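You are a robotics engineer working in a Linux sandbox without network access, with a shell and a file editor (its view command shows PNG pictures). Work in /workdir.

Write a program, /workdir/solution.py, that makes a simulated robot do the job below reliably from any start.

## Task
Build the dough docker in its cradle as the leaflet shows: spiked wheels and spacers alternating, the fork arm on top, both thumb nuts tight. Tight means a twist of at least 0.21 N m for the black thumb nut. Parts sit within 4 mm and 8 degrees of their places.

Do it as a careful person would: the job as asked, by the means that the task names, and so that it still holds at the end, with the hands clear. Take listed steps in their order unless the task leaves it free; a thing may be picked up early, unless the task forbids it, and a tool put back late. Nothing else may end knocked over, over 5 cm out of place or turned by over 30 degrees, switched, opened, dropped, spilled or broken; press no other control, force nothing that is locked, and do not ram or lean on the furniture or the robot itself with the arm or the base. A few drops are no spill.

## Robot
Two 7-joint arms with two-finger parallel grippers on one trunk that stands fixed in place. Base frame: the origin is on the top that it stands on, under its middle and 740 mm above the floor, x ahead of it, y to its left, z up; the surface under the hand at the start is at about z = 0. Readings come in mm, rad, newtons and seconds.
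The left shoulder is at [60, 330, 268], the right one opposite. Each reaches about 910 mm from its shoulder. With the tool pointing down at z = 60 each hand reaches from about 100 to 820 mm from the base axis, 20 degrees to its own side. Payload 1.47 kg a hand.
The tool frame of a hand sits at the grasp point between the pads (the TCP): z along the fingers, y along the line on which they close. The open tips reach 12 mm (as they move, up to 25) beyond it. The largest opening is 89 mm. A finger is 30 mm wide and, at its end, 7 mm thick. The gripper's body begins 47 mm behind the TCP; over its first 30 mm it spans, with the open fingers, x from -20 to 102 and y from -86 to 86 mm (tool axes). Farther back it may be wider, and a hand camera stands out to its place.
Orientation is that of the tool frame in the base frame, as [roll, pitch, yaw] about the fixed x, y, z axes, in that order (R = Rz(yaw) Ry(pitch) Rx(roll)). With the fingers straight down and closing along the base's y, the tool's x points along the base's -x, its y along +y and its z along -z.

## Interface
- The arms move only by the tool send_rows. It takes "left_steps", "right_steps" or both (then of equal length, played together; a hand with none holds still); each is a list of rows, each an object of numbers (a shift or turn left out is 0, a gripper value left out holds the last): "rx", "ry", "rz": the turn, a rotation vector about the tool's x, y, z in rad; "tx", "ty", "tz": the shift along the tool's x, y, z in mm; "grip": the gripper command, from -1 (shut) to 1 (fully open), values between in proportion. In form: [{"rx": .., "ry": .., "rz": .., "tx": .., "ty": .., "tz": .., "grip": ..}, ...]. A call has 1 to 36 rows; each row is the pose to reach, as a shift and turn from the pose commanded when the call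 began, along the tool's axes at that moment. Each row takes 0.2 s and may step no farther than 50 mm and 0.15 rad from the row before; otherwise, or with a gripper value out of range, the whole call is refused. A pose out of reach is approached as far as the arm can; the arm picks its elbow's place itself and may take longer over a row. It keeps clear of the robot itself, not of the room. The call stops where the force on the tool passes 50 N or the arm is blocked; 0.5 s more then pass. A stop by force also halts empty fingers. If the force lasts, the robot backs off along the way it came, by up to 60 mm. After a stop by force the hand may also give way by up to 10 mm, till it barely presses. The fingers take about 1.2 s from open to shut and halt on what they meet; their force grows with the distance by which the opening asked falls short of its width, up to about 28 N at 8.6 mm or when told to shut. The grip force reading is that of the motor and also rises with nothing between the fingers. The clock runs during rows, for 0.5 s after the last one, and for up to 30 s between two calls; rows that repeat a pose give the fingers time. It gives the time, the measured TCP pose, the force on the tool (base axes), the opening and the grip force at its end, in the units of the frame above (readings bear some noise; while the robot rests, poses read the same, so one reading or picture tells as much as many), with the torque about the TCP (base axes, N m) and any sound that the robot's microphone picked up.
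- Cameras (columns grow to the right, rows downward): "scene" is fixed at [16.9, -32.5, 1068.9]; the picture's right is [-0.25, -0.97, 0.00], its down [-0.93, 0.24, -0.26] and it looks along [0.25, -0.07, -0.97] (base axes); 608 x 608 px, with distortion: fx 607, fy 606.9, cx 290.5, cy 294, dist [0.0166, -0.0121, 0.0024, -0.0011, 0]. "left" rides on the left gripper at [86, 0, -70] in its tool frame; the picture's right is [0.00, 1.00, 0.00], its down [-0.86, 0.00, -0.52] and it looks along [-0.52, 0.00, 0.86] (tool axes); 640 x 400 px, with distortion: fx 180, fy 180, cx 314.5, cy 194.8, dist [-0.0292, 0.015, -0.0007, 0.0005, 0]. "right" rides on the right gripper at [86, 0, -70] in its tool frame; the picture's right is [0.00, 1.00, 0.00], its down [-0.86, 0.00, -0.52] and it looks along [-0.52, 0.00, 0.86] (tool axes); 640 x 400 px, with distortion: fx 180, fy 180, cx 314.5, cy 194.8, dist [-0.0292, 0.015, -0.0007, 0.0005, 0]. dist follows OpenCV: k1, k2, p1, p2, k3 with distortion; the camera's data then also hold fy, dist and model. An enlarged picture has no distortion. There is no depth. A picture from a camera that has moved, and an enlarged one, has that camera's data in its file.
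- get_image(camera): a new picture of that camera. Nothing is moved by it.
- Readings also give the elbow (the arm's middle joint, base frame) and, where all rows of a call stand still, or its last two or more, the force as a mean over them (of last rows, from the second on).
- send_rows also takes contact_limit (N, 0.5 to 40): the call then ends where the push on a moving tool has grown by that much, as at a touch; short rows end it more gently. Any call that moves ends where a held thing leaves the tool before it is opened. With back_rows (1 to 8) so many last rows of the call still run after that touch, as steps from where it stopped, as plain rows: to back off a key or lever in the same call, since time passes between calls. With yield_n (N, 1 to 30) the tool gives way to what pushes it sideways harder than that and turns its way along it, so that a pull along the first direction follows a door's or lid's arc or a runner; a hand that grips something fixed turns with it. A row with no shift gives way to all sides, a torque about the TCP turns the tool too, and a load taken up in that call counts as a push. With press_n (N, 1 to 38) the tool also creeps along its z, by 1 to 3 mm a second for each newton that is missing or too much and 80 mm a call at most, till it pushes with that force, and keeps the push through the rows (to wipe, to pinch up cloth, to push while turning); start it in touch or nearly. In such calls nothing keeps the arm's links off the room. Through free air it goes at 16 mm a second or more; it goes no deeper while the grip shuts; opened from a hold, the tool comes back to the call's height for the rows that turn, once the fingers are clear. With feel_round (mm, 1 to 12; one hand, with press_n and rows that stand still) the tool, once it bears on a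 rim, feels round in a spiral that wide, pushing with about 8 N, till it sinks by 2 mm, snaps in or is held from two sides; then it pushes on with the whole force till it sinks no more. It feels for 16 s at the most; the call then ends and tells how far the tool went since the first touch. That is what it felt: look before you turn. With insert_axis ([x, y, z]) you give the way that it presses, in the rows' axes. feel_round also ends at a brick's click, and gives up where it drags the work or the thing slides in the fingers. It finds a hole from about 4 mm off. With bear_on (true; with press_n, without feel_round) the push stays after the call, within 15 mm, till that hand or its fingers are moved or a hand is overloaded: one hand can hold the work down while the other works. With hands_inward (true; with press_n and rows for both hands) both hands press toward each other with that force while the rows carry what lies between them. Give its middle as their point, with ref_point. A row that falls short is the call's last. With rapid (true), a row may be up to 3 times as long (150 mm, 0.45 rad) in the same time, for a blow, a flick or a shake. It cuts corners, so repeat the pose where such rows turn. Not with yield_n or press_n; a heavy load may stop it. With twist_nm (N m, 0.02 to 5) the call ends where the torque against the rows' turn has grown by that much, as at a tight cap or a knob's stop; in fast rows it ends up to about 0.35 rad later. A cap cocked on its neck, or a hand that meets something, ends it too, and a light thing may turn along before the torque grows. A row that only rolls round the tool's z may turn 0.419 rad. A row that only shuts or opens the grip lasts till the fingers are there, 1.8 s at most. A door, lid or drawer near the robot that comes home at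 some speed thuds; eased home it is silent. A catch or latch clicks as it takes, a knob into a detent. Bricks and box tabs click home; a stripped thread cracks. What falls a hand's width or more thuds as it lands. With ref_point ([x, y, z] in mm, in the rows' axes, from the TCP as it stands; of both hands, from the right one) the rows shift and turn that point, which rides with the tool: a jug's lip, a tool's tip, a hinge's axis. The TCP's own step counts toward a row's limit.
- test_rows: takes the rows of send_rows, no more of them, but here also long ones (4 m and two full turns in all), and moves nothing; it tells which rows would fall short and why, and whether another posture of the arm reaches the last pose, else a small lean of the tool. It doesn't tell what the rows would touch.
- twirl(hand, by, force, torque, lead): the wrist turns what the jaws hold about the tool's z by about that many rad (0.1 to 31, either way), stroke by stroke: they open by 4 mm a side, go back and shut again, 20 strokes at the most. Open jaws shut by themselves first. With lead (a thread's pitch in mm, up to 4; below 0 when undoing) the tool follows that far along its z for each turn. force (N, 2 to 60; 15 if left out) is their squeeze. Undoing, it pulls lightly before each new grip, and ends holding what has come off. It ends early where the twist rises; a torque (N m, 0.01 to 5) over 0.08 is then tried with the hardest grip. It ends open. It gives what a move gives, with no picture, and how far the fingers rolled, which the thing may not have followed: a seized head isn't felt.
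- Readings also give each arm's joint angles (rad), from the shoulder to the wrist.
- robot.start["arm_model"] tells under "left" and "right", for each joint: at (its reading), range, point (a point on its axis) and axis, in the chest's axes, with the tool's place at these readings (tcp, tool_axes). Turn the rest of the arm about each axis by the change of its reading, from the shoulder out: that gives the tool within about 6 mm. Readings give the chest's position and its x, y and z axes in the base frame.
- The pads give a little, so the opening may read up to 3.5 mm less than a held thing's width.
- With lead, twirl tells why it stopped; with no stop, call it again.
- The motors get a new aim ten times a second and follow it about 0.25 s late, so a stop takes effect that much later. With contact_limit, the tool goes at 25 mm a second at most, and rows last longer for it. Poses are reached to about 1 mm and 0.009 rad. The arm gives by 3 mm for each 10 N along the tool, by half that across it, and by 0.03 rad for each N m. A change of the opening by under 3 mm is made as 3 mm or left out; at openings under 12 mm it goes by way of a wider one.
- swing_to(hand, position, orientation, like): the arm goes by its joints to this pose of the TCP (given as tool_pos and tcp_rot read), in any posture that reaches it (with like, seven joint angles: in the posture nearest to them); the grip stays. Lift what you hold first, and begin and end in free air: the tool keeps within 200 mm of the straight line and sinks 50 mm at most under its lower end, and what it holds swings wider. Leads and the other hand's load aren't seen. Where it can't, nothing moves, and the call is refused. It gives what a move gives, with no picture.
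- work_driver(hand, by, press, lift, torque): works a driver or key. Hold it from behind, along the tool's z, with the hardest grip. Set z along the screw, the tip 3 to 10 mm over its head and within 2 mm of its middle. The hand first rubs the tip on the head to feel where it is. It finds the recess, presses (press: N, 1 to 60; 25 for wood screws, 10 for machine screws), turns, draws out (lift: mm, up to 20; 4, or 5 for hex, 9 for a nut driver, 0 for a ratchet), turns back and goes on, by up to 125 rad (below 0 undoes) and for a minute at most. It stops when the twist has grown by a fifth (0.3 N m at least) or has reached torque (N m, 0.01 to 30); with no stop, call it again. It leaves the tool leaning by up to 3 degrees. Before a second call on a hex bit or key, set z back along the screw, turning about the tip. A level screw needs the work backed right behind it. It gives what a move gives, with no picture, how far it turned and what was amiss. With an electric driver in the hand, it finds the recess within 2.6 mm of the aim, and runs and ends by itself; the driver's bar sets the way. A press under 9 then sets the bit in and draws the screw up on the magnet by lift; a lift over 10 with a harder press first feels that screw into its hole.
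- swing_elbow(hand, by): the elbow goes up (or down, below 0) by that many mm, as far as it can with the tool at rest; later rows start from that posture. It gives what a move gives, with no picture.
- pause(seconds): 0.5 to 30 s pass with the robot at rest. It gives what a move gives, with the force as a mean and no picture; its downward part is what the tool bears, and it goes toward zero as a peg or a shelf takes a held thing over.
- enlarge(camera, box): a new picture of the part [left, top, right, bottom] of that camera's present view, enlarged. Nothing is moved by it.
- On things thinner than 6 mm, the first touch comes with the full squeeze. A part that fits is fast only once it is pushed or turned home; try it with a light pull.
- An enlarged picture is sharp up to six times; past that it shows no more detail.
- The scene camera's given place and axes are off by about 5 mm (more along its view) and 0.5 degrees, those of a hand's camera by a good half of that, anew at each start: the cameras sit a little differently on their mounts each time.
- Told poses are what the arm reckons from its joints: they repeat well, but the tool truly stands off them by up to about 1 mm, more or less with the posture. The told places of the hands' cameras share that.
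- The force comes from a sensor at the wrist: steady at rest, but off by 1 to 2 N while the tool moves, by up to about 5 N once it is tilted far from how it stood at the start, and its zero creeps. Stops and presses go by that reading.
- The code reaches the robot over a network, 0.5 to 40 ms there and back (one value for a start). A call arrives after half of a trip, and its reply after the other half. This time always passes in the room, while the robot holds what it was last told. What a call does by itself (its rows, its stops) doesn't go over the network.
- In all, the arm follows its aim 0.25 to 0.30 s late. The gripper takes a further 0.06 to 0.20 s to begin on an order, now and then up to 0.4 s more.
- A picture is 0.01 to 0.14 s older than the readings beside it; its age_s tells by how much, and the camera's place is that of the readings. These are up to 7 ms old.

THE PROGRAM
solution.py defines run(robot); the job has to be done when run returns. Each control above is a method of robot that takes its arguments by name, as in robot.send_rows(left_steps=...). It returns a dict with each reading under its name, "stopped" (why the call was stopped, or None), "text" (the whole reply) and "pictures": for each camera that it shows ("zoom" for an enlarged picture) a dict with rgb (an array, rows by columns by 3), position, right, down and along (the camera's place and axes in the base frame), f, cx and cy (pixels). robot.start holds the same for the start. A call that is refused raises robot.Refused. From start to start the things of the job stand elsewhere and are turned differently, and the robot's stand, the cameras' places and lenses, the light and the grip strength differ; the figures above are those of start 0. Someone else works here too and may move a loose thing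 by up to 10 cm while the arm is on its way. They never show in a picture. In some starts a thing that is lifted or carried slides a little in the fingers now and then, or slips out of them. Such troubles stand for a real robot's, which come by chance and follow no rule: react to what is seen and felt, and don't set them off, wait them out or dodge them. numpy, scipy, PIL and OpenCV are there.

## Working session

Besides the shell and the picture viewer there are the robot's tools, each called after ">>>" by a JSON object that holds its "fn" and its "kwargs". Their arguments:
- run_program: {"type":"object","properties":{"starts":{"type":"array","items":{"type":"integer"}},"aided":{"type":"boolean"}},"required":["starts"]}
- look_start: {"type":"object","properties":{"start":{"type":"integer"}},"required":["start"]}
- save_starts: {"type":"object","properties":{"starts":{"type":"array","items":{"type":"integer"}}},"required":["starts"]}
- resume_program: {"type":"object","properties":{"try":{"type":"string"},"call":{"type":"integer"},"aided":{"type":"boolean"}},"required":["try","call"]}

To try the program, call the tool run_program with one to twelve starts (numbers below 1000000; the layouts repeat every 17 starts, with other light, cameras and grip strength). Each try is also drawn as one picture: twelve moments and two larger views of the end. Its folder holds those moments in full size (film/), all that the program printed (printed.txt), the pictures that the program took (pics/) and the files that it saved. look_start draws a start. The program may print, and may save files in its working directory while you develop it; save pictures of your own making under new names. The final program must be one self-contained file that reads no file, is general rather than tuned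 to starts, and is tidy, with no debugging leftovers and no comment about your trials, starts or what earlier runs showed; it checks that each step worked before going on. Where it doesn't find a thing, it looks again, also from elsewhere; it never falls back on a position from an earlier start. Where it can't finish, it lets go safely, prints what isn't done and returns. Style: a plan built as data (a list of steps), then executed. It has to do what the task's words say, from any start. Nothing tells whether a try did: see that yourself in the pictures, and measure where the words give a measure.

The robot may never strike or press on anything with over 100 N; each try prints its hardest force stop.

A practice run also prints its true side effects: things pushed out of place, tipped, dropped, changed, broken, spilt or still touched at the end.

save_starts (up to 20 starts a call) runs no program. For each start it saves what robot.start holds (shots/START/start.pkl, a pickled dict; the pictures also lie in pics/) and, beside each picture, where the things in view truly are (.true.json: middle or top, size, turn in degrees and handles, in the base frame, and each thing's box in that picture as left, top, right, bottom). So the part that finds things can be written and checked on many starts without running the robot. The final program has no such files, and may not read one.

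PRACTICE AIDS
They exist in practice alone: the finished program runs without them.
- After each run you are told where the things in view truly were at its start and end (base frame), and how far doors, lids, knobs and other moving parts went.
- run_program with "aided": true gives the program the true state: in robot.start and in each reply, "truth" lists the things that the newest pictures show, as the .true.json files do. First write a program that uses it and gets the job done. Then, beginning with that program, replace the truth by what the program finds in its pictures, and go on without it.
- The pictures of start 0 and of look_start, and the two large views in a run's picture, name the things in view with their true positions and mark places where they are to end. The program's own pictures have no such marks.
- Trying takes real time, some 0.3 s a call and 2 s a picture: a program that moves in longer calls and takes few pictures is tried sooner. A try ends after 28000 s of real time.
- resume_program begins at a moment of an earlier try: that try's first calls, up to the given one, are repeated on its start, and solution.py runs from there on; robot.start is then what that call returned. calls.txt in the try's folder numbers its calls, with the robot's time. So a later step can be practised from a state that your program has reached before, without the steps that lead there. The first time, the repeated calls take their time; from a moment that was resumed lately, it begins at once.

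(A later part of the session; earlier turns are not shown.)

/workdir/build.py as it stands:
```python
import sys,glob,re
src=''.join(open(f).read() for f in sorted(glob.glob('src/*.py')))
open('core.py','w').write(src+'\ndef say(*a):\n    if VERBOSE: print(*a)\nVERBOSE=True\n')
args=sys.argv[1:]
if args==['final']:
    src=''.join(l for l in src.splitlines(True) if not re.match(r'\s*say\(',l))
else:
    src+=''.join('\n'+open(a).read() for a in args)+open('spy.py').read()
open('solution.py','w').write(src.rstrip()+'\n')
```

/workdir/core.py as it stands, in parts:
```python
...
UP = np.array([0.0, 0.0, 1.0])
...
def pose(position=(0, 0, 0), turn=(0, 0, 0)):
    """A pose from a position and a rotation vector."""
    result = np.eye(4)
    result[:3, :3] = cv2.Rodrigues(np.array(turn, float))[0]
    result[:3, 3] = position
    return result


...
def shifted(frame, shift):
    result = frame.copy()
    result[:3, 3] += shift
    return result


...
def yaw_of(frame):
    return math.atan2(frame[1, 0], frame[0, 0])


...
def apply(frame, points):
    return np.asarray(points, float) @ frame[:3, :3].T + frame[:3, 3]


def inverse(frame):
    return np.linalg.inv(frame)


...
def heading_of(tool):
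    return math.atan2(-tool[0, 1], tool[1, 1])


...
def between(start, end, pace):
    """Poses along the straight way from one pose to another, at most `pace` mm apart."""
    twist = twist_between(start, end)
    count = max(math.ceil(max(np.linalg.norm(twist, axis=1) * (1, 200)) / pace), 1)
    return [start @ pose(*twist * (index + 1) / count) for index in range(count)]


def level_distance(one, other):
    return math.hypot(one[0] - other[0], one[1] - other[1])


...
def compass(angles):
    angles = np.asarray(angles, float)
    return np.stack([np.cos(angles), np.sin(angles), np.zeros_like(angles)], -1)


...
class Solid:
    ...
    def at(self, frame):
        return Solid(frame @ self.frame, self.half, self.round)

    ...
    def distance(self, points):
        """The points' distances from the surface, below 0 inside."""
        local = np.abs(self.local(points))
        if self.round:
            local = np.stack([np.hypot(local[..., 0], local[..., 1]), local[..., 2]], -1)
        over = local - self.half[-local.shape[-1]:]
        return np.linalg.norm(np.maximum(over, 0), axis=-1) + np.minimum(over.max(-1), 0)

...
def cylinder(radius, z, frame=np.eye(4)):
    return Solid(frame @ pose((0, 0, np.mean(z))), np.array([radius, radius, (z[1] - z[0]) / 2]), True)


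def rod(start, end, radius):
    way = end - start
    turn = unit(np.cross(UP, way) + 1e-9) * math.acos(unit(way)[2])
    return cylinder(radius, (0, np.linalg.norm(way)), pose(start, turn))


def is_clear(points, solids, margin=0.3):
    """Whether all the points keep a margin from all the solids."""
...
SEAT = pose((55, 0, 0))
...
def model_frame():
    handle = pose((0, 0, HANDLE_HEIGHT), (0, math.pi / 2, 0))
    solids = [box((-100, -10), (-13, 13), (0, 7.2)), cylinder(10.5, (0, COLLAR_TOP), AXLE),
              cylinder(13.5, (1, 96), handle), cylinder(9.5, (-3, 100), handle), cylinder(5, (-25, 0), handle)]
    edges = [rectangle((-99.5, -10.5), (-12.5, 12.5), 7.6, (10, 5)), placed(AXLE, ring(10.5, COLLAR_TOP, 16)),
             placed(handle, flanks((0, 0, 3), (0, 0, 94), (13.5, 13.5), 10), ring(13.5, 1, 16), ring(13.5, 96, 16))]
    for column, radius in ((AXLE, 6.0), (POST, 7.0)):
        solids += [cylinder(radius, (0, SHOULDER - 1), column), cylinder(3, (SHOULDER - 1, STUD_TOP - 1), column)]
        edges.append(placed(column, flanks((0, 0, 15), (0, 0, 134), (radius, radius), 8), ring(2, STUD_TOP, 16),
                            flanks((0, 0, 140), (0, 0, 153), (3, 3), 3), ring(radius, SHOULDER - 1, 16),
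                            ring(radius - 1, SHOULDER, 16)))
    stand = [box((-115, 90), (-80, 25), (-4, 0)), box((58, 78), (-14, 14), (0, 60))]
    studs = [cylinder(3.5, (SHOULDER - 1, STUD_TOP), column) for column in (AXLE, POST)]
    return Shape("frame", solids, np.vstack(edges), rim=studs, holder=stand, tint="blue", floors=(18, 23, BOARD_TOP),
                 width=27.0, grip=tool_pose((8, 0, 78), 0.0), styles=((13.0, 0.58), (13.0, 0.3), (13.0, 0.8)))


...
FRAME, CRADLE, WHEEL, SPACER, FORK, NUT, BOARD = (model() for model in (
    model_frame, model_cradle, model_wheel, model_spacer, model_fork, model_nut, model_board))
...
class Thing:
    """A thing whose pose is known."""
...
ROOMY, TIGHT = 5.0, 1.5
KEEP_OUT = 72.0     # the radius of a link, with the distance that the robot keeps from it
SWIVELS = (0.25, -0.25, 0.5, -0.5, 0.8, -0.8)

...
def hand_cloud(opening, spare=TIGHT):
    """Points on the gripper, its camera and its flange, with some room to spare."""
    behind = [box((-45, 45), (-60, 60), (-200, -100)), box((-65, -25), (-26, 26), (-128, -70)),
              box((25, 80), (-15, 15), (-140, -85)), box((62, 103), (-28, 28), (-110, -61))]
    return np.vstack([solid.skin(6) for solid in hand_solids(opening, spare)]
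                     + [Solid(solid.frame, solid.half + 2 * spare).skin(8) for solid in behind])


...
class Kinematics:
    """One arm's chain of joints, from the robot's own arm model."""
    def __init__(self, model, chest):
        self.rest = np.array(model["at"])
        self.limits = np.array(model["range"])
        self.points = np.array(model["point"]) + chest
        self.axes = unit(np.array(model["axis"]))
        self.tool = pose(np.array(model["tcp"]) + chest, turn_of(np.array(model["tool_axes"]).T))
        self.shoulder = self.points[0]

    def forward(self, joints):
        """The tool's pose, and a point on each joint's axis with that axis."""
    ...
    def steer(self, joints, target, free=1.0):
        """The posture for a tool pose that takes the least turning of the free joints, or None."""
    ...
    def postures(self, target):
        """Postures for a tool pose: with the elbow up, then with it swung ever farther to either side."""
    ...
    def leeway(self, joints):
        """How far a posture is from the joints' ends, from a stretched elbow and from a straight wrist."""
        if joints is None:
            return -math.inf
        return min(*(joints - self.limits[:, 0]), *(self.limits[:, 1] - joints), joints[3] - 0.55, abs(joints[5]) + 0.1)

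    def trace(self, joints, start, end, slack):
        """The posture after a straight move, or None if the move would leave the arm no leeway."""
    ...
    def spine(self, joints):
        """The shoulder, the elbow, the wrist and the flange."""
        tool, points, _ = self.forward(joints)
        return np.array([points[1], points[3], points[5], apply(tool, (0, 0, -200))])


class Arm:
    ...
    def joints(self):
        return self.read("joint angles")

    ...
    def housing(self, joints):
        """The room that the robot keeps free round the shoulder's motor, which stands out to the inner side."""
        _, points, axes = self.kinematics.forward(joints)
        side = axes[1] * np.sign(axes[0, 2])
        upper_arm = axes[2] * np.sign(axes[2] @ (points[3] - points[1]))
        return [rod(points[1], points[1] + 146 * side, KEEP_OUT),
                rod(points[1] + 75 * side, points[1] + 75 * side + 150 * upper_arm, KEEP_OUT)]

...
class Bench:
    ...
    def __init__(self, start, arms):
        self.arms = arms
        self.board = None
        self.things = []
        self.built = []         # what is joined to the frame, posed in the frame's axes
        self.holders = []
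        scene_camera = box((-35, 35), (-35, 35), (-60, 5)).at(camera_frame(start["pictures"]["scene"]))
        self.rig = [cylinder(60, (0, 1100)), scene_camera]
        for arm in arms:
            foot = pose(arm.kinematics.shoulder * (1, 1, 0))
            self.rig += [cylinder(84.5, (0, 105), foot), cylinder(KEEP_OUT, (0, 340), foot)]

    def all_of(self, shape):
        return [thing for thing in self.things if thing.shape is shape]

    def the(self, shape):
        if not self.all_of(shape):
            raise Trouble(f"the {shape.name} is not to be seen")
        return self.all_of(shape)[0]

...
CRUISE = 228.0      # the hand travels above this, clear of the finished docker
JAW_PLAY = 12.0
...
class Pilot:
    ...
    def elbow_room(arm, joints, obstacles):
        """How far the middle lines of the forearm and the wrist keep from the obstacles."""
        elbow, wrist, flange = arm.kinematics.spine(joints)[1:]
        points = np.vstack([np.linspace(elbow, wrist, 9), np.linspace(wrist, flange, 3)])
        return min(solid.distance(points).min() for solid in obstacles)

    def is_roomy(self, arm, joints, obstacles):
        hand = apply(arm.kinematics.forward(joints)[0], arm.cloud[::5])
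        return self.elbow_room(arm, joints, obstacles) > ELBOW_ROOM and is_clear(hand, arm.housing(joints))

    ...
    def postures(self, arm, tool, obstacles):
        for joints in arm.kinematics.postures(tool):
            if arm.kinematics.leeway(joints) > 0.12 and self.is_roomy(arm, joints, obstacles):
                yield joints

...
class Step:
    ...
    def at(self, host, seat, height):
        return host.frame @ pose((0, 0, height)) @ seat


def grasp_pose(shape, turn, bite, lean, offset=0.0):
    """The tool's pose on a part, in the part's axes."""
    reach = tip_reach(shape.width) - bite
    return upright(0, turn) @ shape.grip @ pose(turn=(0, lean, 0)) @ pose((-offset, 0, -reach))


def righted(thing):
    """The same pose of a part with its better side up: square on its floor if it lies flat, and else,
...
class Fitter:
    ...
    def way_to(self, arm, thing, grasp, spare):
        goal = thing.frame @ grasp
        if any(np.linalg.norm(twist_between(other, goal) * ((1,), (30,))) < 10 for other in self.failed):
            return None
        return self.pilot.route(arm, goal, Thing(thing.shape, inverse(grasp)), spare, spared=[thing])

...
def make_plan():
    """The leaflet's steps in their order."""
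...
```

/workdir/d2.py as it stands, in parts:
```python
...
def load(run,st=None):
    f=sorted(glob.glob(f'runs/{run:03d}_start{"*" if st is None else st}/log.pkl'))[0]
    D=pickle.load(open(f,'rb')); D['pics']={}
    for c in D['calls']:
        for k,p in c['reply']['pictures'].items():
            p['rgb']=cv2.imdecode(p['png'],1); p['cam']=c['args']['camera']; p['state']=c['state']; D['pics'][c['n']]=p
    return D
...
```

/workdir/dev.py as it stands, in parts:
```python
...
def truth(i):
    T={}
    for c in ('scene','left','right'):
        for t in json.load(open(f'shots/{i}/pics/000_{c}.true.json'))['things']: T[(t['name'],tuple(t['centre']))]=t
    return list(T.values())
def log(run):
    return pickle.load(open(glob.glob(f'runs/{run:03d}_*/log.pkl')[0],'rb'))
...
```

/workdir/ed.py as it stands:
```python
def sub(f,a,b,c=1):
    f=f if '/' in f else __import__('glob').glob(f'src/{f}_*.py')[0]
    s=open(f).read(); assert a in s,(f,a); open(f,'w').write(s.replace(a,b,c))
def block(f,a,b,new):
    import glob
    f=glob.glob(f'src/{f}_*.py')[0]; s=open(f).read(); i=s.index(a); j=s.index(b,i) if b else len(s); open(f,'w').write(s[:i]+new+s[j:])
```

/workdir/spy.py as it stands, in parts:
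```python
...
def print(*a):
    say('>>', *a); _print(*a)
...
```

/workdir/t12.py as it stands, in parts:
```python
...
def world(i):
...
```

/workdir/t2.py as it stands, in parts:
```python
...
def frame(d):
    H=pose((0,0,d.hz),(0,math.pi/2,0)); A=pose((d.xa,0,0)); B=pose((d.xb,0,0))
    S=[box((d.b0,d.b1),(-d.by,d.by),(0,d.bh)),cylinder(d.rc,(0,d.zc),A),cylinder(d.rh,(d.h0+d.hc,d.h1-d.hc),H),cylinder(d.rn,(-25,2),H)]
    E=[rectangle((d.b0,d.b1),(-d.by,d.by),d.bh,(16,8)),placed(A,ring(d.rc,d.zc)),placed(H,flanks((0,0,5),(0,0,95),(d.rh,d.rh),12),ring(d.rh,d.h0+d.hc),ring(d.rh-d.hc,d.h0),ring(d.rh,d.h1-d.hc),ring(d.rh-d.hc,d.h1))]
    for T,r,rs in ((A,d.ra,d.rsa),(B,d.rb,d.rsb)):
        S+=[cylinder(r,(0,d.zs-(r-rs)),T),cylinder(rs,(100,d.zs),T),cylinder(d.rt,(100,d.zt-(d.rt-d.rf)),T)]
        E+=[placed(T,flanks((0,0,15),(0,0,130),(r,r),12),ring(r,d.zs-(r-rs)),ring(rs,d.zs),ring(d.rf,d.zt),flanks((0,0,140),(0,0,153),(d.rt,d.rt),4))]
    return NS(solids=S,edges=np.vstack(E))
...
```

```bash
cd /workdir && cat > t13.py <<'E'
from t12 import *
i=12
bench,pilot,f=world(i)
step=make_plan()[0]; host=bench.the(CRADLE)
arm=bench.arms[0]; print(arm.kinematics.limits)
for st in FRAME.styles+((13,0.15),(13,0.45)):
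    g=grasp_pose(FRAME,0,*st); goal=step.at(host,SEAT,0)@g
    obstacles=pilot.obstacles(arm)
    hand=np.vstack([hand_cloud(27+p,TIGHT) for p in (0,JAW_PLAY)])
    cl=[(round(s.distance(apply(goal,hand)).min(),1),s.frame[:3,3].round(),s.half) for s in obstacles if s.distance(apply(goal,hand)).min()<3]
    print(st,arm.name,'goal',goal[:3,3].round(),'blocked',cl)
    for wo in (UP,-goal[:3,2]):
        near=shifted(goal,20*UP); climb=max(CRUISE-apply(near,hand)[:,2].min(),30); top=shifted(near,wo*climb/wo[2])
        for j in arm.kinematics.postures(top):
            k=arm.kinematics
            j2=k.trace(j,top,near,0.08); j3=None if j2 is None else k.trace(j2,near,goal,0.08)
            lo=[k.trace(j,top,shifted(top,85*compass(heading_of(top)+a)),0.08) is not None for a in (.55,-.55)]
            print('   ',j.round(2),'lee %.2f'%k.leeway(j),'elb %.0f'%pilot.elbow_room(arm,j,obstacles),pilot.is_roomy(arm,j,obstacles),None if j3 is None else (round(k.leeway(j3),2),round(pilot.elbow_room(arm,j3,obstacles)),pilot.is_roomy(arm,j3,obstacles)),lo)
        cloud=np.vstack([hand,Thing(FRAME,inverse(g)).hull])
        print('   path',[is_clear(apply(t,cloud),obstacles) for t in between(near,top,20)])
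E
OMP_NUM_THREADS=1 python3 t13.py
```

```text
[[-3.05  3.05]
 [-2.02  2.06]
 [-3.05  3.05]
 [-0.05  3.16]
 [-3.05  3.05]
 [-1.66  3.11]
 [-3.05  3.05]]
(13.0, 0.58) right goal [ 289. -183.  111.] blocked []
    [ 0.92 -1.14  0.    2.91 -0.54  1.08  1.16] lee 0.25 elb 103 True None [True, True]
    [ 1.16 -1.15 -0.17  2.88 -0.72  1.21  1.32] lee 0.28 elb 105 True None [True, True]
    [ 0.69 -1.16  0.18  2.92 -0.31  1.    0.97] lee 0.24 elb 96 True None [True, True]
    [ 1.41 -1.19 -0.32  2.86 -0.88  1.37  1.46] lee 0.30 elb 103 True None [True, True]
    [ 0.48 -1.22  0.36  2.93 -0.05  0.96  0.76] lee 0.23 elb 87 True None [True, True]
    [ 1.71 -1.3  -0.46  2.83 -1.02  1.61  1.61] lee 0.33 elb 101 True None [True, True]
    [ 0.25 -1.33  0.56  2.93  0.27  0.99  0.51] lee 0.23 elb 76 True None [True, True]
   path [True, True, True, True, True, True, True]
    [ 1.48 -1.27  0.    2.89 -0.58  1.5   1.57] lee 0.27 elb 97 True None [True, True]
    [ 1.71 -1.27 -0.13  2.87 -0.7   1.63  1.72] lee 0.29 elb 100 True None [True, True]
    [ 1.25 -1.29  0.14  2.91 -0.44  1.4   1.41] lee 0.25 elb 92 True None [True, True]
    [ 1.96 -1.31 -0.25  2.85 -0.79  1.79  1.87] lee 0.31 elb 101 True None [True, True]
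    [ 1.03 -1.34  0.29  2.93 -0.26  1.32  1.22] lee 0.23 elb 85 True None [True, True]
    [ 2.25 -1.39 -0.37  2.82 -0.88  2.    2.04] lee 0.34 elb 102 True None [True, True]
    [ 0.78 -1.45  0.46  2.94 -0.01  1.29  0.98] lee 0.22 elb 73 True None [True, True]
   path [True, True, True, True, True, True, True, True]
(13.0, 0.3) right goal [ 292. -183.  113.] blocked []
    [ 0.72 -0.94  0.    2.75 -0.23  1.13  0.85] lee 0.41 elb 139 True (np.float64(0.09), 42, np.False_) [True, True]
    [ 0.99 -0.96 -0.2   2.74 -0.43  1.2   1.04] lee 0.42 elb 139 True (np.float64(0.12), 46, np.False_) [True, True]
    [ 0.46 -0.97  0.21  2.76 -0.01  1.1   0.65] lee 0.40 elb 135 True (np.float64(0.08), 39, np.False_) [True, True]
    [ 1.26 -1.02 -0.38  2.72 -0.61  1.31  1.21] lee 0.44 elb 134 True (np.float64(0.15), 50, np.False_) [True, True]
    [ 0.21 -1.03  0.4   2.75  0.21  1.12  0.45] lee 0.41 elb 126 True (np.float64(0.09), 36, np.False_) [True, True]
    [ 1.56 -1.15 -0.55  2.69 -0.79  1.49  1.39] lee 0.47 elb 128 True (np.float64(0.18), 59, np.False_) [True, True]
    [-0.07 -1.16  0.58  2.73  0.46  1.21  0.22] lee 0.43 elb 119 True (np.float64(0.13), 45, np.False_) [True, True]
   path [True, True, True, True, True, True, True]
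    [ 0.87 -1.06  0.    2.79 -0.25  1.24  0.98] lee 0.37 elb 128 True (np.float64(0.1), 44, np.False_) [True, True]
    [ 1.12 -1.08 -0.17  2.78 -0.43  1.31  1.16] lee 0.38 elb 128 True (np.float64(0.13), 47, np.False_) [True, True]
    [ 0.62 -1.09  0.18  2.8  -0.06  1.21  0.79] lee 0.36 elb 124 True (np.float64(0.08), 40, np.False_) [True, True]
    [ 1.37 -1.13 -0.33  2.76 -0.59  1.42  1.33] lee 0.40 elb 124 True (np.float64(0.16), 52, np.False_) [True, True]
    [ 0.39 -1.14  0.35  2.79  0.15  1.22  0.59] lee 0.36 elb 116 True (np.float64(0.09), 37, np.False_) [True, True]
    [ 1.66 -1.24 -0.48  2.73 -0.75  1.59  1.52] lee 0.43 elb 120 True (np.float64(0.19), 63, np.False_) [True, True]
    [ 0.12 -1.25  0.52  2.78  0.38  1.29  0.36] lee 0.38 elb 110 True (np.float64(0.11), 40, np.False_) [True, True]
   path [True, True, True, True, True, True, True]
(13.0, 0.8) right goal [ 287. -183.  110.] blocked []
    [ 1.12 -1.25  0.    3.01 -0.81  1.15  1.43] lee 0.15 elb 78 True None [True, True]
    [ 1.36 -1.25 -0.15  2.99 -0.96  1.32  1.56] lee 0.17 elb 81 True None [True, True]
    [ 0.9  -1.27  0.17  3.04 -0.61  1.01  1.27] lee 0.12 elb 69 True None [False, True]
    [ 1.6  -1.3  -0.29  2.96 -1.08  1.52  1.67] lee 0.20 elb 80 True None [True, True]
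    [ 0.7  -1.34  0.36  3.06 -0.34  0.92  1.07] lee 0.10 elb 56 False None [False, True]
    [ 1.89 -1.39 -0.42  2.94 -1.19  1.78  1.77] lee 0.22 elb 75 True None [True, True]
    [ 0.51 -1.44  0.57  3.07  0.01  0.88  0.82] lee 0.09 elb 42 False None [False, True]
   path [True, True, True, True, True, True, True]
    [ 2.1  -1.11  0.    2.87 -0.67  1.83  2.12] lee 0.29 elb 109 True None [True, True]
    [ 2.35 -1.12 -0.17  2.84 -0.74  1.97  2.28] lee 0.31 elb 109 True None [True, True]
    [ 1.85 -1.14  0.17  2.89 -0.58  1.7   1.97] lee 0.27 elb 104 True None [True, True]
    [ 2.6  -1.17 -0.32  2.82 -0.78  2.13  2.43] lee 0.34 elb 109 True None [True, True]
    [ 1.61 -1.2   0.34  2.91 -0.47  1.59  1.8 ] lee 0.25 elb 93 True None [True, True]
    [ 2.89 -1.27 -0.47  2.78 -0.8   2.32  2.64] lee 0.17 elb 109 True None [True, False]
    [ 1.35 -1.33  0.54  2.93 -0.28  1.48  1.57] lee 0.23 elb 75 True None [True, True]
   path [True, True, True, True, True, True, True, True, True, True]
(13, 0.15) right goal [ 294. -183.  113.] blocked []
    [ 0.63 -0.83  0.    2.66 -0.1   1.19  0.72] lee 0.50 elb 155 True (np.float64(0.19), 62, np.False_) [True, True]
    [ 0.93 -0.85 -0.23  2.65 -0.3   1.23  0.91] lee 0.51 elb 155 True (np.float64(0.2), 65, np.False_) [True, True]
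    [ 0.34 -0.85  0.23  2.66  0.1   1.19  0.52] lee 0.50 elb 153 True (np.float64(0.19), 61, np.False_) [True, True]
    [ 1.22 -0.92 -0.43  2.64 -0.48  1.32  1.09] lee 0.52 elb 149 True (np.float64(0.23), 70, True) [True, True]
    [ 0.06 -0.92  0.44  2.65  0.3   1.24  0.33] lee 0.51 elb 146 True (np.float64(0.2), 64, np.False_) [True, True]
    [ 1.52 -1.06 -0.61  2.61 -0.67  1.47  1.29] lee 0.55 elb 142 True (np.float64(0.27), 79, True) [True, True]
    [-0.23 -1.06  0.62  2.63  0.52  1.34  0.11] lee 0.53 elb 138 True (np.float64(0.24), 73, True) [True, True]
   path [True, True, True, True, True, True, True]
    [ 0.68 -0.89  0.    2.69 -0.11  1.23  0.77] lee 0.47 elb 152 True (np.float64(0.19), 62, np.False_) [True, True]
    [ 0.97 -0.91 -0.21  2.68 -0.3   1.27  0.96] lee 0.48 elb 150 True (np.float64(0.2), 65, True) [True, True]
    [ 0.4  -0.91  0.22  2.69  0.09  1.23  0.57] lee 0.47 elb 149 True (np.float64(0.19), 61, np.False_) [True, True]
    [ 1.24 -0.97 -0.4   2.66 -0.47  1.36  1.13] lee 0.50 elb 144 True (np.float64(0.23), 70, True) [True, True]
    [ 0.14 -0.98  0.41  2.68  0.28  1.27  0.38] lee 0.48 elb 140 True (np.float64(0.2), 63, np.False_) [True, True]
    [ 1.54 -1.1  -0.57  2.64 -0.65  1.5   1.33] lee 0.52 elb 137 True (np.float64(0.27), 79, True) [True, True]
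    [-0.15 -1.11  0.59  2.66  0.5   1.37  0.16] lee 0.50 elb 133 True (np.float64(0.24), 73, True) [True, True]
   path [True, True, True, True, True, True, True]
(13, 0.45) right goal [ 291. -183.  112.] blocked []
    [ 0.82 -1.05  0.    2.84 -0.39  1.09  1.01] lee 0.32 elb 121 True None [True, True]
    [ 1.07 -1.07 -0.18  2.82 -0.58  1.19  1.19] lee 0.34 elb 121 True None [True, True]
    [ 0.58 -1.08  0.19  2.85 -0.16  1.03  0.81] lee 0.31 elb 115 True None [True, True]
    [ 1.32 -1.12 -0.34  2.79 -0.75  1.33  1.34] lee 0.37 elb 117 True (np.float64(0.08), 35, np.False_) [True, True]
    [ 0.36 -1.14  0.38  2.85  0.09  1.03  0.6 ] lee 0.31 elb 105 True None [True, True]
    [ 1.62 -1.23 -0.49  2.76 -0.91  1.54  1.51] lee 0.40 elb 114 True (np.float64(0.11), 39, np.False_) [True, True]
    [ 0.1  -1.25  0.56  2.84  0.38  1.09  0.36] lee 0.32 elb 96 True None [True, True]
   path [True, True, True, True, True, True, True]
    [ 1.14 -1.21  0.    2.86 -0.43  1.33  1.26] lee 0.30 elb 106 True None [True, True]
    [ 1.38 -1.22 -0.14  2.84 -0.58  1.44  1.43] lee 0.32 elb 108 True None [True, True]
    [ 0.92 -1.23  0.15  2.88 -0.25  1.26  1.09] lee 0.28 elb 101 True None [True, True]
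    [ 1.62 -1.26 -0.27  2.82 -0.71  1.57  1.58] lee 0.34 elb 107 True (np.float64(0.1), 37, np.False_) [True, True]
    [ 0.7  -1.28  0.31  2.88 -0.05  1.23  0.89] lee 0.28 elb 95 True None [True, True]
    [ 1.92 -1.35 -0.4   2.79 -0.84  1.78  1.76] lee 0.37 elb 107 True (np.float64(0.12), 49, np.False_) [True, True]
    [ 0.44 -1.38  0.48  2.88  0.2   1.25  0.65] lee 0.28 elb 87 True None [True, True]
   path [True, True, True, True, True, True, True]
```

```bash
cd /workdir && python3 - <<'E'
from ed import *
sub('c','styles=((13.0, 0.58), (13.0, 0.3), (13.0, 0.8)))','styles=((13.0, 0.58), (13.0, 0.3), (13.0, 0.8), (13.0, 0.16)))')
E
python3 build.py; cat > t13.py <<'E'
from t12 import *
for i in (0,9):
    bench,pilot,f=world(i)
    sh=bench.arms[0].kinematics.shoulder
    for t in truth(i):
        if t['name']=='spacer': print(i,np.round(t['centre'],1),t.get('tilt'),t.get('yaw'),'r=%.0f'%level_distance(t['centre'],sh), 'board', apply(inverse(bench.board),t['centre']).round())
    print([ (t['name'],np.round(t['centre']).tolist()) for t in truth(i) if level_distance(t['centre'],sh)<260 and t['name']!='spacer'])
E
OMP_NUM_THREADS=1 python3 t13.py; ls shots | head -30; ls runs | tail -20
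```

```text
0 [ 300. -370.   19.] 0 -90.0 r=243 board [  -5. -198.    5.]
0 [ 272. -408.   19.] 0 89.0 r=226 board [ -33. -236.    5.]
0 [ 287. -549.   19.] 0 31.0 r=315 board [ -18. -377.    5.]
0 [ 213. -510.   19.] 0 -136.0 r=236 board [ -92. -338.    5.]
0 [ 138. -402.   12.] 52 156.0 r=106 board [-167. -230.   -2.]
0 [ 115. -524.    5.] 180 -163.0 r=202 board [-190. -352.   -9.]
[]
9 [ 423. -138.   19.] 0 60.0 r=411 board [118. -66.   5.]
9 [ 275. -348.   19.] 0 163.0 r=216 board [ -30. -276.    5.]
9 [ 293. -402.   19.] 0 -4.0 r=244 board [ -12. -330.    5.]
9 [ 156. -285.   19.] 0 139.0 r=106 board [-149. -213.    5.]
9 [ 195. -336.   19.] 0 -113.0 r=135 board [-110. -264.    5.]
9 [ 257. -473.   19.] 0 4.0 r=243 board [ -48. -401.    5.]
[]
0
1
10
11
12
13
14
15
16
2
3
4
5
6
7
8
9
016_start2
017_start2
018_start2
019_start2
020_start0
020_start1
020_start16
020_start6
021_start9
022_start17
022_start18
022_start23
022_start24
022_start26
022_start27
022_start29
022_start33
023_start26
024_start26
025_start26
```

```bash
cd /workdir && cat > t14.py <<'E'
from d2 import *
rows=[]
for f in sorted(glob.glob('runs/02[012]_start*/log.pkl')):
    D=pickle.load(open(f,'rb')); st=D['start']
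    K={n:Kinematics(st['arm_model'][n],np.array(st['chest position'])) for n in ('left','right')}
    prev={}
    for c in D['calls']:
        for n,k in K.items():
            j=c['state'].get(n+'_joint angles')
            if j is None: continue
            j=np.array(j)
            if n in prev and np.abs(prev[n]-j).max()>0.01:
                sp=k.spine(j); pts=np.linspace(sp[1],sp[2],40); d=np.linalg.norm(pts-sp[0],axis=1).min()
                pred=k.steer(prev[n],k.forward(j)[0]) if c['name']=='send_rows' else None
                rows.append((d,f.split('/')[1],c['n'],c['name'],n,j.round(2).tolist(),None if pred is None else round(float(np.abs(pred-j).max()),2),k.forward(j)[0][:3,3].round().tolist(), round(level_distance(k.forward(j)[0][:3,3],k.shoulder))))
            prev[n]=j
rows.sort(key=lambda r:r[0])
for r in rows[:45]: print(round(r[0]),*r[1:])
print(K['right'].points, K['right'].tool)
E
OMP_NUM_THREADS=1 python3 t14.py
```

```text
Traceback (most recent call last):
  File "/workdir/t14.py", line 14, in <module>
    pred=k.steer(prev[n],k.forward(j)[0]) if c['name']=='send_rows' else None
                                             ~^^^^^^^^
KeyError: 'name'
```

```bash
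cd /workdir && cat spy.py && sed -i "s/c\['name'\]/c['control']/g" t14.py && OMP_NUM_THREADS=1 python3 t14.py
```

```text
# ======== development recorder
import pickle as _pickle, time as _time, traceback as _tb, os as _os
np.set_printoptions(precision=2, suppress=True, linewidth=200)
_LOG = []
_OUT = []
_T = {}
def say(*a):
    _OUT.append(' '.join(str(x) for x in a))
class Spy:
    def __init__(s, robot):
        s._r = robot; s.start = robot.start; s.Refused = robot.Refused; s.n = 0; s.state = dict(robot.start)
        if 'left' not in robot.start['pictures']:
            s.start = dict(robot.start); s.start['pictures'] = {c: robot.get_image(camera=c)['pictures'][c] for c in ('left', 'right', 'scene')}; s.n = 3
    def __getattr__(s, name):
        def call(**kw):
            t0 = _time.time()
            try: r = getattr(s._r, name)(**kw)
            except s.Refused as e:
                say('REFUSED', name, e); raise
            s.n += 1; _T[name] = _T.get(name, 0) + _time.time() - t0
            s.state.update(r)
            rec = {k: v for k, v in r.items() if k != 'pictures'}
            rec['pictures'] = {c: {k: v for k, v in p.items() if k != 'rgb'} for c, p in r.get('pictures', {}).items()}
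            for c, p in r.get('pictures', {}).items(): rec['pictures'][c]['png'] = cv2.imencode('.png', p['rgb'])[1]
            _LOG.append(dict(n=s.n, call=name, args=kw, reply=rec, state={k: v for k, v in s.state.items() if k not in ('pictures', 'text', 'truth', 'arm_model')}))
            h = kw.get('hand') or ('left' if 'left_steps' in kw else 'right')
            if 't' in r:
                opts = {k: v for k, v in kw.items() if not k.endswith('steps') and k not in ('hand', 'like', 'position', 'orientation')}
                extra = [l for l in r['text'].split('\n') if not l.startswith(('t:', 'left_', 'right_', 'chest', 'left joints allow', 'right joints allow'))]
                say('#%d %.0fs %s %s' % (s.n, r['t'], name[:5], h[0]), opts or '', r[h + '_tool_pos'], 'F', r[h + '_wrist_force'], 'M', r[h + '_moment'], 'w', r[h + '_grip_width'], r[h + '_grasp_force'], *extra)
            else: say('#%d %s' % (s.n, name), kw.get('camera', ''), r['text'][:200] if name == 'test_rows' else '')
            return r
        return call
_real_run = run
_print = print
def print(*a):
    say('>>', *a); _print(*a)
def run(robot):
    spy = Spy(robot); t0 = _time.time()
    try: _real_run(spy)
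    except Exception:
        say(_tb.format_exc()); _print(_tb.format_exc()[-700:])
    finally:
        say('TIME', round(_time.time() - t0), {k: round(v) for k, v in _T.items()}, 'cpu', round(_time.process_time()), 'MB', __import__('resource').getrusage(0).ru_maxrss // 1000, _time.ctime(t0))
        start = dict(spy.start)
        _pickle.dump(dict(start=start, calls=_LOG), open('log.pkl', 'wb'))
        open('trace.txt', 'w').write('\n'.join(_OUT) + '\n')Traceback (most recent call last):
  File "/workdir/t14.py", line 14, in <module>
    pred=k.steer(prev[n],k.forward(j)[0]) if c['control']=='send_rows' else None
                                             ~^^^^^^^^^^^
KeyError: 'control'
```

```bash
cd /workdir && sed -i "s/c\['control'\]/c['call']/g" t14.py && OMP_NUM_THREADS=1 python3 t14.py
```

```text
133 022_start33 580 send_rows right [2.4, -0.56, -0.64, 3.08, -1.27, 1.22, 2.65] 0.05 [149.0, -118.0, 75.0] 230
136 022_start33 585 send_rows right [2.42, -0.42, -0.69, 3.07, -1.32, 1.11, 2.73] 0.01 [149.0, -118.0, 55.0] 230
136 022_start33 582 send_rows right [2.42, -0.41, -0.68, 3.07, -1.32, 1.1, 2.73] 0.01 [149.0, -119.0, 55.0] 229
136 022_start24 531 send_rows left [0.31, -0.46, 0.65, 3.07, 0.68, 0.71, 0.3] 0.08 [177.0, 180.0, 28.0] 191
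140 022_start24 533 send_rows left [0.32, -0.61, 0.6, 3.05, 0.63, 0.87, 0.32] 0.01 [178.0, 179.0, 53.0] 191
141 022_start24 530 send_rows left [0.26, -0.64, 0.68, 3.05, 0.68, 0.9, 0.29] 0.1 [178.0, 179.0, 53.0] 191
143 022_start17 292 send_rows right [0.4, -0.67, -1.05, 3.04, -0.95, 0.72, 0.52] 0.0 [272.0, -408.0, 41.0] 226
143 022_start33 583 send_rows right [2.44, -0.21, -0.72, 3.04, -1.38, 0.95, 2.85] 0.02 [150.0, -119.0, 30.0] 229
144 022_start17 432 send_rows right [-1.74, -0.85, 0.74, 3.04, 0.57, 1.38, -1.29] 0.19 [129.0, -418.0, 79.0] 111
145 022_start23 375 send_rows right [0.24, -0.88, -1.13, 3.03, -0.88, 1.15, 0.56] 0.0 [189.0, -423.0, 43.0] 159
145 022_start17 291 send_rows right [0.41, -0.66, -1.06, 3.03, -0.94, 0.72, 0.52] 0.01 [271.0, -408.0, 40.0] 225
145 022_start26 361 send_rows right [1.01, -0.48, -0.66, 3.03, -0.34, 1.08, 0.22] 0.02 [158.0, -285.0, 44.0] 107
147 022_start24 528 send_rows left [0.21, -0.8, 0.72, 3.03, 0.7, 1.06, 0.26] 0.24 [178.0, 179.0, 76.0] 192
147 022_start17 293 send_rows right [0.36, -0.82, -0.96, 3.02, -0.88, 0.88, 0.5] 0.01 [272.0, -408.0, 67.0] 226
149 022_start17 290 send_rows right [0.37, -0.81, -0.96, 3.02, -0.87, 0.89, 0.49] 0.01 [272.0, -408.0, 67.0] 226
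150 022_start23 374 send_rows right [0.2, -0.98, -1.01, 3.01, -0.79, 1.28, 0.54] 0.0 [188.0, -423.0, 68.0] 158
150 022_start23 377 send_rows right [0.2, -0.98, -1.01, 3.01, -0.79, 1.27, 0.54] 0.0 [189.0, -423.0, 68.0] 159
150 022_start26 360 send_rows right [0.97, -0.6, -0.6, 3.01, -0.33, 1.22, 0.23] 0.01 [158.0, -285.0, 69.0] 107
152 022_start17 288 send_rows right [0.34, -0.9, -0.88, 3.0, -0.8, 0.99, 0.47] 0.0 [271.0, -408.0, 86.0] 225
154 022_start17 435 send_rows right [-1.74, -0.94, 0.68, 3.0, 0.52, 1.5, -1.3] 0.01 [129.0, -418.0, 105.0] 111
156 022_start17 339 send_rows right [-0.01, -0.67, -1.14, 2.99, -0.98, 0.74, 0.57] 0.0 [213.0, -511.0, 41.0] 237
156 022_start26 358 send_rows right [0.96, -0.7, -0.56, 2.99, -0.32, 1.33, 0.25] 0.01 [158.0, -285.0, 90.0] 108
156 022_start23 372 send_rows right [0.2, -1.05, -0.94, 2.99, -0.74, 1.36, 0.54] 0.01 [188.0, -423.0, 88.0] 158
156 022_start29 175 send_rows right [1.08, -0.83, -0.48, 2.99, -0.77, 0.85, 1.27] 0.01 [294.0, -185.0, 135.0] 275
156 022_start29 178 send_rows right [1.08, -0.73, -0.52, 2.99, -0.79, 0.76, 1.27] 0.01 [296.0, -184.0, 115.0] 277
157 022_start29 342 send_rows right [-0.45, -0.34, -0.01, 2.99, 0.03, 1.02, 0.04] 0.0 [175.0, -380.0, 45.0] 125
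157 022_start17 341 send_rows right [-0.06, -0.81, -1.03, 2.98, -0.92, 0.9, 0.55] 0.01 [213.0, -509.0, 66.0] 235
158 022_start17 338 send_rows right [-0.06, -0.81, -1.03, 2.98, -0.92, 0.9, 0.54] 0.01 [213.0, -510.0, 66.0] 236
159 022_start29 403 send_rows right [0.31, -0.69, -1.08, 2.98, -0.75, 1.0, 0.52] 0.01 [212.0, -426.0, 43.0] 180
159 022_start17 177 send_rows right [0.69, -0.59, -1.1, 2.98, -0.92, 0.68, 0.71] 0.01 [300.0, -370.0, 41.0] 243
159 022_start18 313 send_rows right [0.95, -0.55, -1.16, 2.98, -0.57, 1.08, 0.44] 0.01 [181.0, -332.0, 31.0] 121
161 022_start26 253 send_rows right [0.56, -0.59, -1.13, 2.97, -0.92, 0.68, 0.58] 0.01 [294.0, -403.0, 40.0] 245
161 022_start26 313 send_rows right [0.25, -0.59, -1.13, 2.97, -0.93, 0.68, 0.53] 0.01 [257.0, -473.0, 39.0] 244
161 022_start29 177 send_rows right [1.09, -0.79, -0.5, 2.97, -0.76, 0.83, 1.25] 0.0 [296.0, -184.0, 129.0] 277
161 022_start29 341 send_rows right [-0.45, -0.45, -0.01, 2.97, 0.03, 1.15, 0.04] 0.0 [174.0, -379.0, 70.0] 125
161 022_start17 336 send_rows right [-0.09, -0.88, -0.95, 2.97, -0.85, 0.99, 0.52] 0.0 [212.0, -510.0, 85.0] 236
161 022_start17 179 send_rows right [0.62, -0.73, -1.0, 2.97, -0.86, 0.83, 0.68] 0.01 [299.0, -371.0, 66.0] 243
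161 022_start29 344 send_rows right [-0.45, -0.45, -0.02, 2.97, 0.03, 1.15, 0.04] 0.0 [175.0, -380.0, 70.0] 125
162 022_start17 176 send_rows right [0.62, -0.72, -1.0, 2.97, -0.85, 0.83, 0.68] 0.01 [299.0, -371.0, 66.0] 243
162 022_start29 405 send_rows right [0.25, -0.8, -0.97, 2.96, -0.69, 1.14, 0.51] 0.01 [211.0, -426.0, 68.0] 179
163 022_start18 312 send_rows right [0.87, -0.68, -1.06, 2.96, -0.56, 1.23, 0.47] 0.01 [180.0, -332.0, 56.0] 121
163 022_start33 219 send_rows right [0.58, -0.7, -1.2, 2.96, -1.02, 0.78, 0.6] 0.01 [289.0, -414.0, 42.0] 244
163 022_start26 252 send_rows right [0.5, -0.72, -1.01, 2.96, -0.86, 0.83, 0.56] 0.0 [294.0, -403.0, 65.0] 245
163 022_start29 402 send_rows right [0.26, -0.8, -0.97, 2.96, -0.69, 1.14, 0.51] 0.0 [211.0, -426.0, 68.0] 179
164 022_start18 315 send_rows right [0.87, -0.68, -1.06, 2.96, -0.56, 1.23, 0.47] 0.01 [182.0, -332.0, 56.0] 122
[[  60.  -330.   268. ]
 [  60.  -330.   268. ]
 [  40.1 -257.   551.1]
 [  52.5 -306.2  564.7]
 [ 138.9 -645.   531.5]
 [ 138.9 -645.   531.5]
 [ 157.7 -718.6  434.5]] [[  -1.    -0.    -0.   157.6]
 [  -0.     1.    -0.  -718.7]
 [   0.    -0.    -1.   284.7]
 [   0.     0.     0.     1. ]]
```

```bash
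cd /workdir && python3 - <<'E'
from ed import *
sub('f','''        self.limits = np.array(model["range"])
''','''        self.limits = np.array(model["range"])
        self.limits[3] = ELBOW_BENDS
''')
sub('f','''SWIVELS = (''','''ELBOW_BENDS = (0.55, 3.08)      # from nearly stretched to where the forearm nears the shoulder
SWIVELS = (''')
sub('f','''        """How far a posture is from the joints' ends, from a stretched elbow and from a straight wrist."""''','''        """How far a posture is from the joints' ends and from a straight wrist."""''')
sub('f',', joints[3] - 0.55, abs(joints[5]) + 0.1)',', abs(joints[5]) + 0.1)')
sub('f','rod(points[1], points[1] + 146 * side, KEEP_OUT)','rod(points[1] - KEEP_OUT * side, points[1] + 146 * side, KEEP_OUT)')
sub('g','''            foot = pose(arm.kinematics.shoulder * (1, 1, 0))
            self.rig += [cylinder(84.5, (0, 105), foot), cylinder(KEEP_OUT, (0, 340), foot)]''','''            x, y, height = arm.kinematics.shoulder
            self.rig += [cylinder(84.5, (0, 105), pose((x, y, 0))), cylinder(KEEP_OUT, (0, height), pose((x, y, 0)))]''')
E
python3 build.py; export OMP_NUM_THREADS=1; (python3 t12.py 0 12 13 14 > o1.txt 2>&1 &) ; python3 t12.py 9 15 16 10 > o2.txt 2>&1; sleep 20; cat o1.txt o2.txt
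```

```text
0 park [np.float64(-0.7), np.float64(-0.7)] cradle [ 301. -226.   24.] 37 {'thumb nut': 2}
    lr:R | r:R | lr:R | r:R | lr:R | r:R | lr:R | r:R | lr:rA-15[10.   0.  22.4] | r:R | lr:NOHOLD | r:R | lr:rA-15[10.  -0.  22.4] | r:R | r:R | lr | lr 73s
12 park [np.float64(-0.7), np.float64(-0.7)] cradle [ 359. -187.   24.] 177 {'thumb nut': 2}
    lr:R(13.0, 0.3) | lr:R | lr:R | lr:R | lr:R | lr:R | lr:R | lr:R | lr:rA-15[10.   0.  22.4] | lr:R | lr:rA-30[12.5  0.  22.9] | lr:R | lr:rA-15[10.   0.  22.4] | lr:R | lr:R | lr | lr 60s
13 park [np.float64(-0.7), np.float64(-0.7)] cradle [ 323. -215.   24.] 140 {'thumb nut': 2}
    lr:R | lr:R | lr:R | lr:R | lr:R | lr:R | lr:R | lr:R | lr:R | lr:R | lr:rA-15[10.   0.  22.4] | lr:R | lr:rA-30[12.5  0.  22.9] | lr:R | lr:R | lr | lr 40s
9 park [np.float64(-0.7), np.float64(-0.7)] cradle [251. -10.  24.] 2 {'thumb nut': 2}
    lr:R | lr:R | lr:R | lr:R | lr:R | lr:L | lr:R | lr:R | lr:rA-15[10.  -0.  22.4] | lr:R | lr:NOHOLD | lr:R | lr:rA-30[12.5  0.  22.9] | lr:R | lr:R | lr | lr 77s
15 park [np.float64(-0.7), np.float64(-0.7)] cradle [ 392. -185.   24.] 23 {'thumb nut': 2}
    lr:R | lr:R | lr:R | lr:R | lr:R | lr:L | lr:R | lr:R | lr:R | lr:R | lr:R | lr:R | lr:rA-15[10.   0.  22.4] | lr:R | lr:R | lr | lr 42s
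16 park [np.float64(-0.7), np.float64(-0.5)] cradle [ 350. -258.   24.] -4 {'thumb nut': 2}
    r:R | lr:R | lr:R | lr:R | lr:R | lr:R | lr:R | lr:R | lr:R | lr:R | lr:R | lr:R | lr:rA-15[10.   0.  22.4] | lr:R | lr:R | lr | lr 34s
10 park [np.float64(-0.7), np.float64(-0.7)] cradle [ 375. -150.   24.] 133 {'thumb nut': 2}
    lr:R | lr:R | lr:R | lr:R | lr:R | lr:L | lr:R | lr:R | lr:R | lr:R | lr:rA-15[10.  -0.  22.4] | lr:R | lr:rA-30[ 6.  -0.  17.9] | lr:R | lr:R | lr | lr 42s
```

```bash
cd /workdir && cat > t13.py <<'E'
from t12 import *
for i in (9,0):
    bench,pilot,f=world(i)
    arm=bench.arms[0]; k=arm.kinematics; sh=k.shoulder
    thing=min(bench.all_of(SPACER),key=lambda t:level_distance(t.position,sh))
    bench.things=[t for t in bench.things if t is thing or t.shape is not SPACER]
    if i==0:
        t=[t for t in truth(0) if t['name']=='spacer' and t['tilt']==52][0]; print(t)
    thing.frame=righted(thing); print(thing.frame)
    out=math.atan2(*(thing.position-sh)[1::-1])
    obstacles=pilot.obstacles(arm,thing)
    hand=np.vstack([hand_cloud(25+p,TIGHT) for p in (0,JAW_PLAY)])
    if i==9:
      for lean_deg,hd in ((-20,0),(-22,0),(-25,0),(-30,0),(20,180),(22,180),(25,180),(30,180),(25,165),(25,195)):
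        for off in (4,6,8,10):
            lean=math.radians(lean_deg)
            for bite in np.arange(8,-1,-.5):
                g=grasp_pose(SPACER,out+math.radians(hd)-yaw_of(thing.frame),bite,lean,off*np.sign(-lean)*1)
                goal=thing.frame@g
                if apply(goal,hand)[:,2].min()>14.35: break
            line=np.linspace(-4,4,9)
            depth=np.clip(np.minimum(bite+line*math.cos(lean),15-np.abs(off*np.sign(-lean)+line*math.sin(lean))),0,8).mean()
            cl=[(round(s.distance(apply(goal,hand)).min(),1),s.half.round().tolist()) for s in obstacles if s.distance(apply(goal,hand)).min()<3 and s.half[0]<100]
            js=[(round(k.leeway(j),2),round(pilot.elbow_room(arm,j,obstacles))) for j in k.postures(goal)]
            print(lean_deg,hd,off,'bite',bite,'depth %.1f'%depth,cl,'route',bool(f.way_to(arm,thing,g,TIGHT)),max(js) if js else None)
E
OMP_NUM_THREADS=1 python3 t13.py
```

```text
[[  -0.75   -0.66    0.    156.  ]
 [   0.66   -0.75    0.   -285.  ]
 [   0.      0.      1.     18.5 ]
 [   0.      0.      0.      1.  ]]
-20 0 4 bite -0.5 depth 0.8 [(np.float64(-43.0), [84.0, 84.0, 52.0]), (np.float64(-71.6), [72.0, 72.0, 134.0])] route False None
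-20 0 6 bite 0.5 depth 1.3 [(np.float64(-43.3), [84.0, 84.0, 52.0]), (np.float64(-71.1), [72.0, 72.0, 134.0])] route False None
-20 0 8 bite 1.0 depth 1.6 [(np.float64(-43.1), [84.0, 84.0, 52.0]), (np.float64(-70.9), [72.0, 72.0, 134.0])] route False None
-20 0 10 bite 2.0 depth 2.3 [(np.float64(-43.3), [84.0, 84.0, 52.0]), (np.float64(-71.2), [72.0, 72.0, 134.0])] route False None
-22 0 4 bite -0.5 depth 0.8 [(np.float64(-47.4), [84.0, 84.0, 52.0]), (np.float64(-71.5), [72.0, 72.0, 134.0])] route False None
-22 0 6 bite 0.0 depth 1.0 [(np.float64(-47.1), [84.0, 84.0, 52.0]), (np.float64(-70.7), [72.0, 72.0, 134.0])] route False None
-22 0 8 bite 1.0 depth 1.6 [(np.float64(-47.3), [84.0, 84.0, 52.0]), (np.float64(-71.9), [72.0, 72.0, 134.0])] route False None
-22 0 10 bite 1.5 depth 1.9 [(np.float64(-47.0), [84.0, 84.0, 52.0]), (np.float64(-71.9), [72.0, 72.0, 134.0])] route False None
-25 0 4 bite -0.5 depth 0.8 [(np.float64(-51.0), [84.0, 84.0, 52.0]), (np.float64(-71.0), [72.0, 72.0, 134.0])] route False None
-25 0 6 bite -0.5 depth 0.8 [(np.float64(-51.8), [84.0, 84.0, 52.0]), (np.float64(-71.8), [72.0, 72.0, 134.0])] route False None
-25 0 8 bite 0.5 depth 1.3 [(np.float64(-51.7), [84.0, 84.0, 52.0]), (np.float64(-71.2), [72.0, 72.0, 134.0])] route False None
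-25 0 10 bite 1.5 depth 1.9 [(np.float64(-51.7), [84.0, 84.0, 52.0]), (np.float64(-70.5), [72.0, 72.0, 134.0])] route False None
-30 0 4 bite -0.5 depth 0.7 [(np.float64(-51.7), [84.0, 84.0, 52.0]), (np.float64(-71.1), [72.0, 72.0, 134.0])] route False None
-30 0 6 bite -0.5 depth 0.7 [(np.float64(-52.5), [84.0, 84.0, 52.0]), (np.float64(-71.2), [72.0, 72.0, 134.0])] route False None
-30 0 8 bite -0.5 depth 0.7 [(np.float64(-51.5), [84.0, 84.0, 52.0]), (np.float64(-71.5), [72.0, 72.0, 134.0])] route False None
-30 0 10 bite 1.0 depth 1.5 [(np.float64(-51.8), [84.0, 84.0, 52.0]), (np.float64(-71.0), [72.0, 72.0, 134.0])] route False None
20 180 4 bite -0.5 depth 0.8 [(np.float64(-25.7), [84.0, 84.0, 52.0]), (np.float64(-71.6), [72.0, 72.0, 134.0])] route False None
20 180 6 bite 0.5 depth 1.3 [(np.float64(-24.4), [84.0, 84.0, 52.0]), (np.float64(-72.0), [72.0, 72.0, 134.0])] route False None
20 180 8 bite 1.0 depth 1.6 [(np.float64(-22.4), [84.0, 84.0, 52.0]), (np.float64(-71.4), [72.0, 72.0, 134.0])] route False None
20 180 10 bite 2.0 depth 2.3 [(np.float64(-21.9), [84.0, 84.0, 52.0]), (np.float64(-71.2), [72.0, 72.0, 134.0])] route False None
22 180 4 bite -0.5 depth 0.8 [(np.float64(-27.4), [84.0, 84.0, 52.0]), (np.float64(-72.0), [72.0, 72.0, 134.0])] route False None
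22 180 6 bite 0.0 depth 1.0 [(np.float64(-26.7), [84.0, 84.0, 52.0]), (np.float64(-71.1), [72.0, 72.0, 134.0])] route False None
22 180 8 bite 1.0 depth 1.6 [(np.float64(-24.7), [84.0, 84.0, 52.0]), (np.float64(-71.4), [72.0, 72.0, 134.0])] route False None
22 180 10 bite 1.5 depth 1.9 [(np.float64(-24.4), [84.0, 84.0, 52.0]), (np.float64(-71.9), [72.0, 72.0, 134.0])] route False None
25 180 4 bite -0.5 depth 0.8 [(np.float64(-30.1), [84.0, 84.0, 52.0]), (np.float64(-70.8), [72.0, 72.0, 134.0])] route False None
25 180 6 bite -0.5 depth 0.8 [(np.float64(-29.3), [84.0, 84.0, 52.0]), (np.float64(-71.8), [72.0, 72.0, 134.0])] route False None
25 180 8 bite 0.5 depth 1.3 [(np.float64(-29.0), [84.0, 84.0, 52.0]), (np.float64(-71.8), [72.0, 72.0, 134.0])] route False None
25 180 10 bite 1.5 depth 1.9 [(np.float64(-29.1), [84.0, 84.0, 52.0]), (np.float64(-70.5), [72.0, 72.0, 134.0])] route False None
30 180 4 bite -0.5 depth 0.7 [(np.float64(-38.5), [84.0, 84.0, 52.0]), (np.float64(-71.6), [72.0, 72.0, 134.0])] route False None
30 180 6 bite -0.5 depth 0.7 [(np.float64(-37.5), [84.0, 84.0, 52.0]), (np.float64(-71.4), [72.0, 72.0, 134.0])] route False None
30 180 8 bite -0.5 depth 0.7 [(np.float64(-36.5), [84.0, 84.0, 52.0]), (np.float64(-71.8), [72.0, 72.0, 134.0])] route False None
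30 180 10 bite 1.0 depth 1.5 [(np.float64(-36.8), [84.0, 84.0, 52.0]), (np.float64(-70.7), [72.0, 72.0, 134.0])] route False None
25 165 4 bite -0.5 depth 0.8 [(np.float64(-33.0), [84.0, 84.0, 52.0]), (np.float64(-70.2), [72.0, 72.0, 134.0])] route False None
25 165 6 bite -0.5 depth 0.8 [(np.float64(-31.2), [84.0, 84.0, 52.0]), (np.float64(-70.4), [72.0, 72.0, 134.0])] route False None
25 165 8 bite 0.5 depth 1.3 [(np.float64(-29.3), [84.0, 84.0, 52.0]), (np.float64(-70.4), [72.0, 72.0, 134.0])] route False None
25 165 10 bite 1.5 depth 1.9 [(np.float64(-29.2), [84.0, 84.0, 52.0]), (np.float64(-69.9), [72.0, 72.0, 134.0])] route False None
25 195 4 bite -0.5 depth 0.8 [(np.float64(-33.0), [84.0, 84.0, 52.0]), (np.float64(-70.2), [72.0, 72.0, 134.0])] route False None
25 195 6 bite -0.5 depth 0.8 [(np.float64(-31.2), [84.0, 84.0, 52.0]), (np.float64(-70.4), [72.0, 72.0, 134.0])] route False None
25 195 8 bite 0.5 depth 1.3 [(np.float64(-29.3), [84.0, 84.0, 52.0]), (np.float64(-70.4), [72.0, 72.0, 134.0])] route False None
25 195 10 bite 1.5 depth 1.9 [(np.float64(-29.2), [84.0, 84.0, 52.0]), (np.float64(-69.9), [72.0, 72.0, 134.0])] route False None
{'name': 'spacer', 'centre': [138.0, -402.0, 12.0], 'size': [25.0, 25.0, 9.0], 'yaw': 156.0, 'tilt': 52, 'foot_top_z': [-3.0, 27.0]}
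[[   0.62    0.     -0.79  138.  ]
 [   0.      1.      0.   -402.  ]
 [   0.79    0.      0.62   12.  ]
 [   0.      0.      0.      1.  ]]
```

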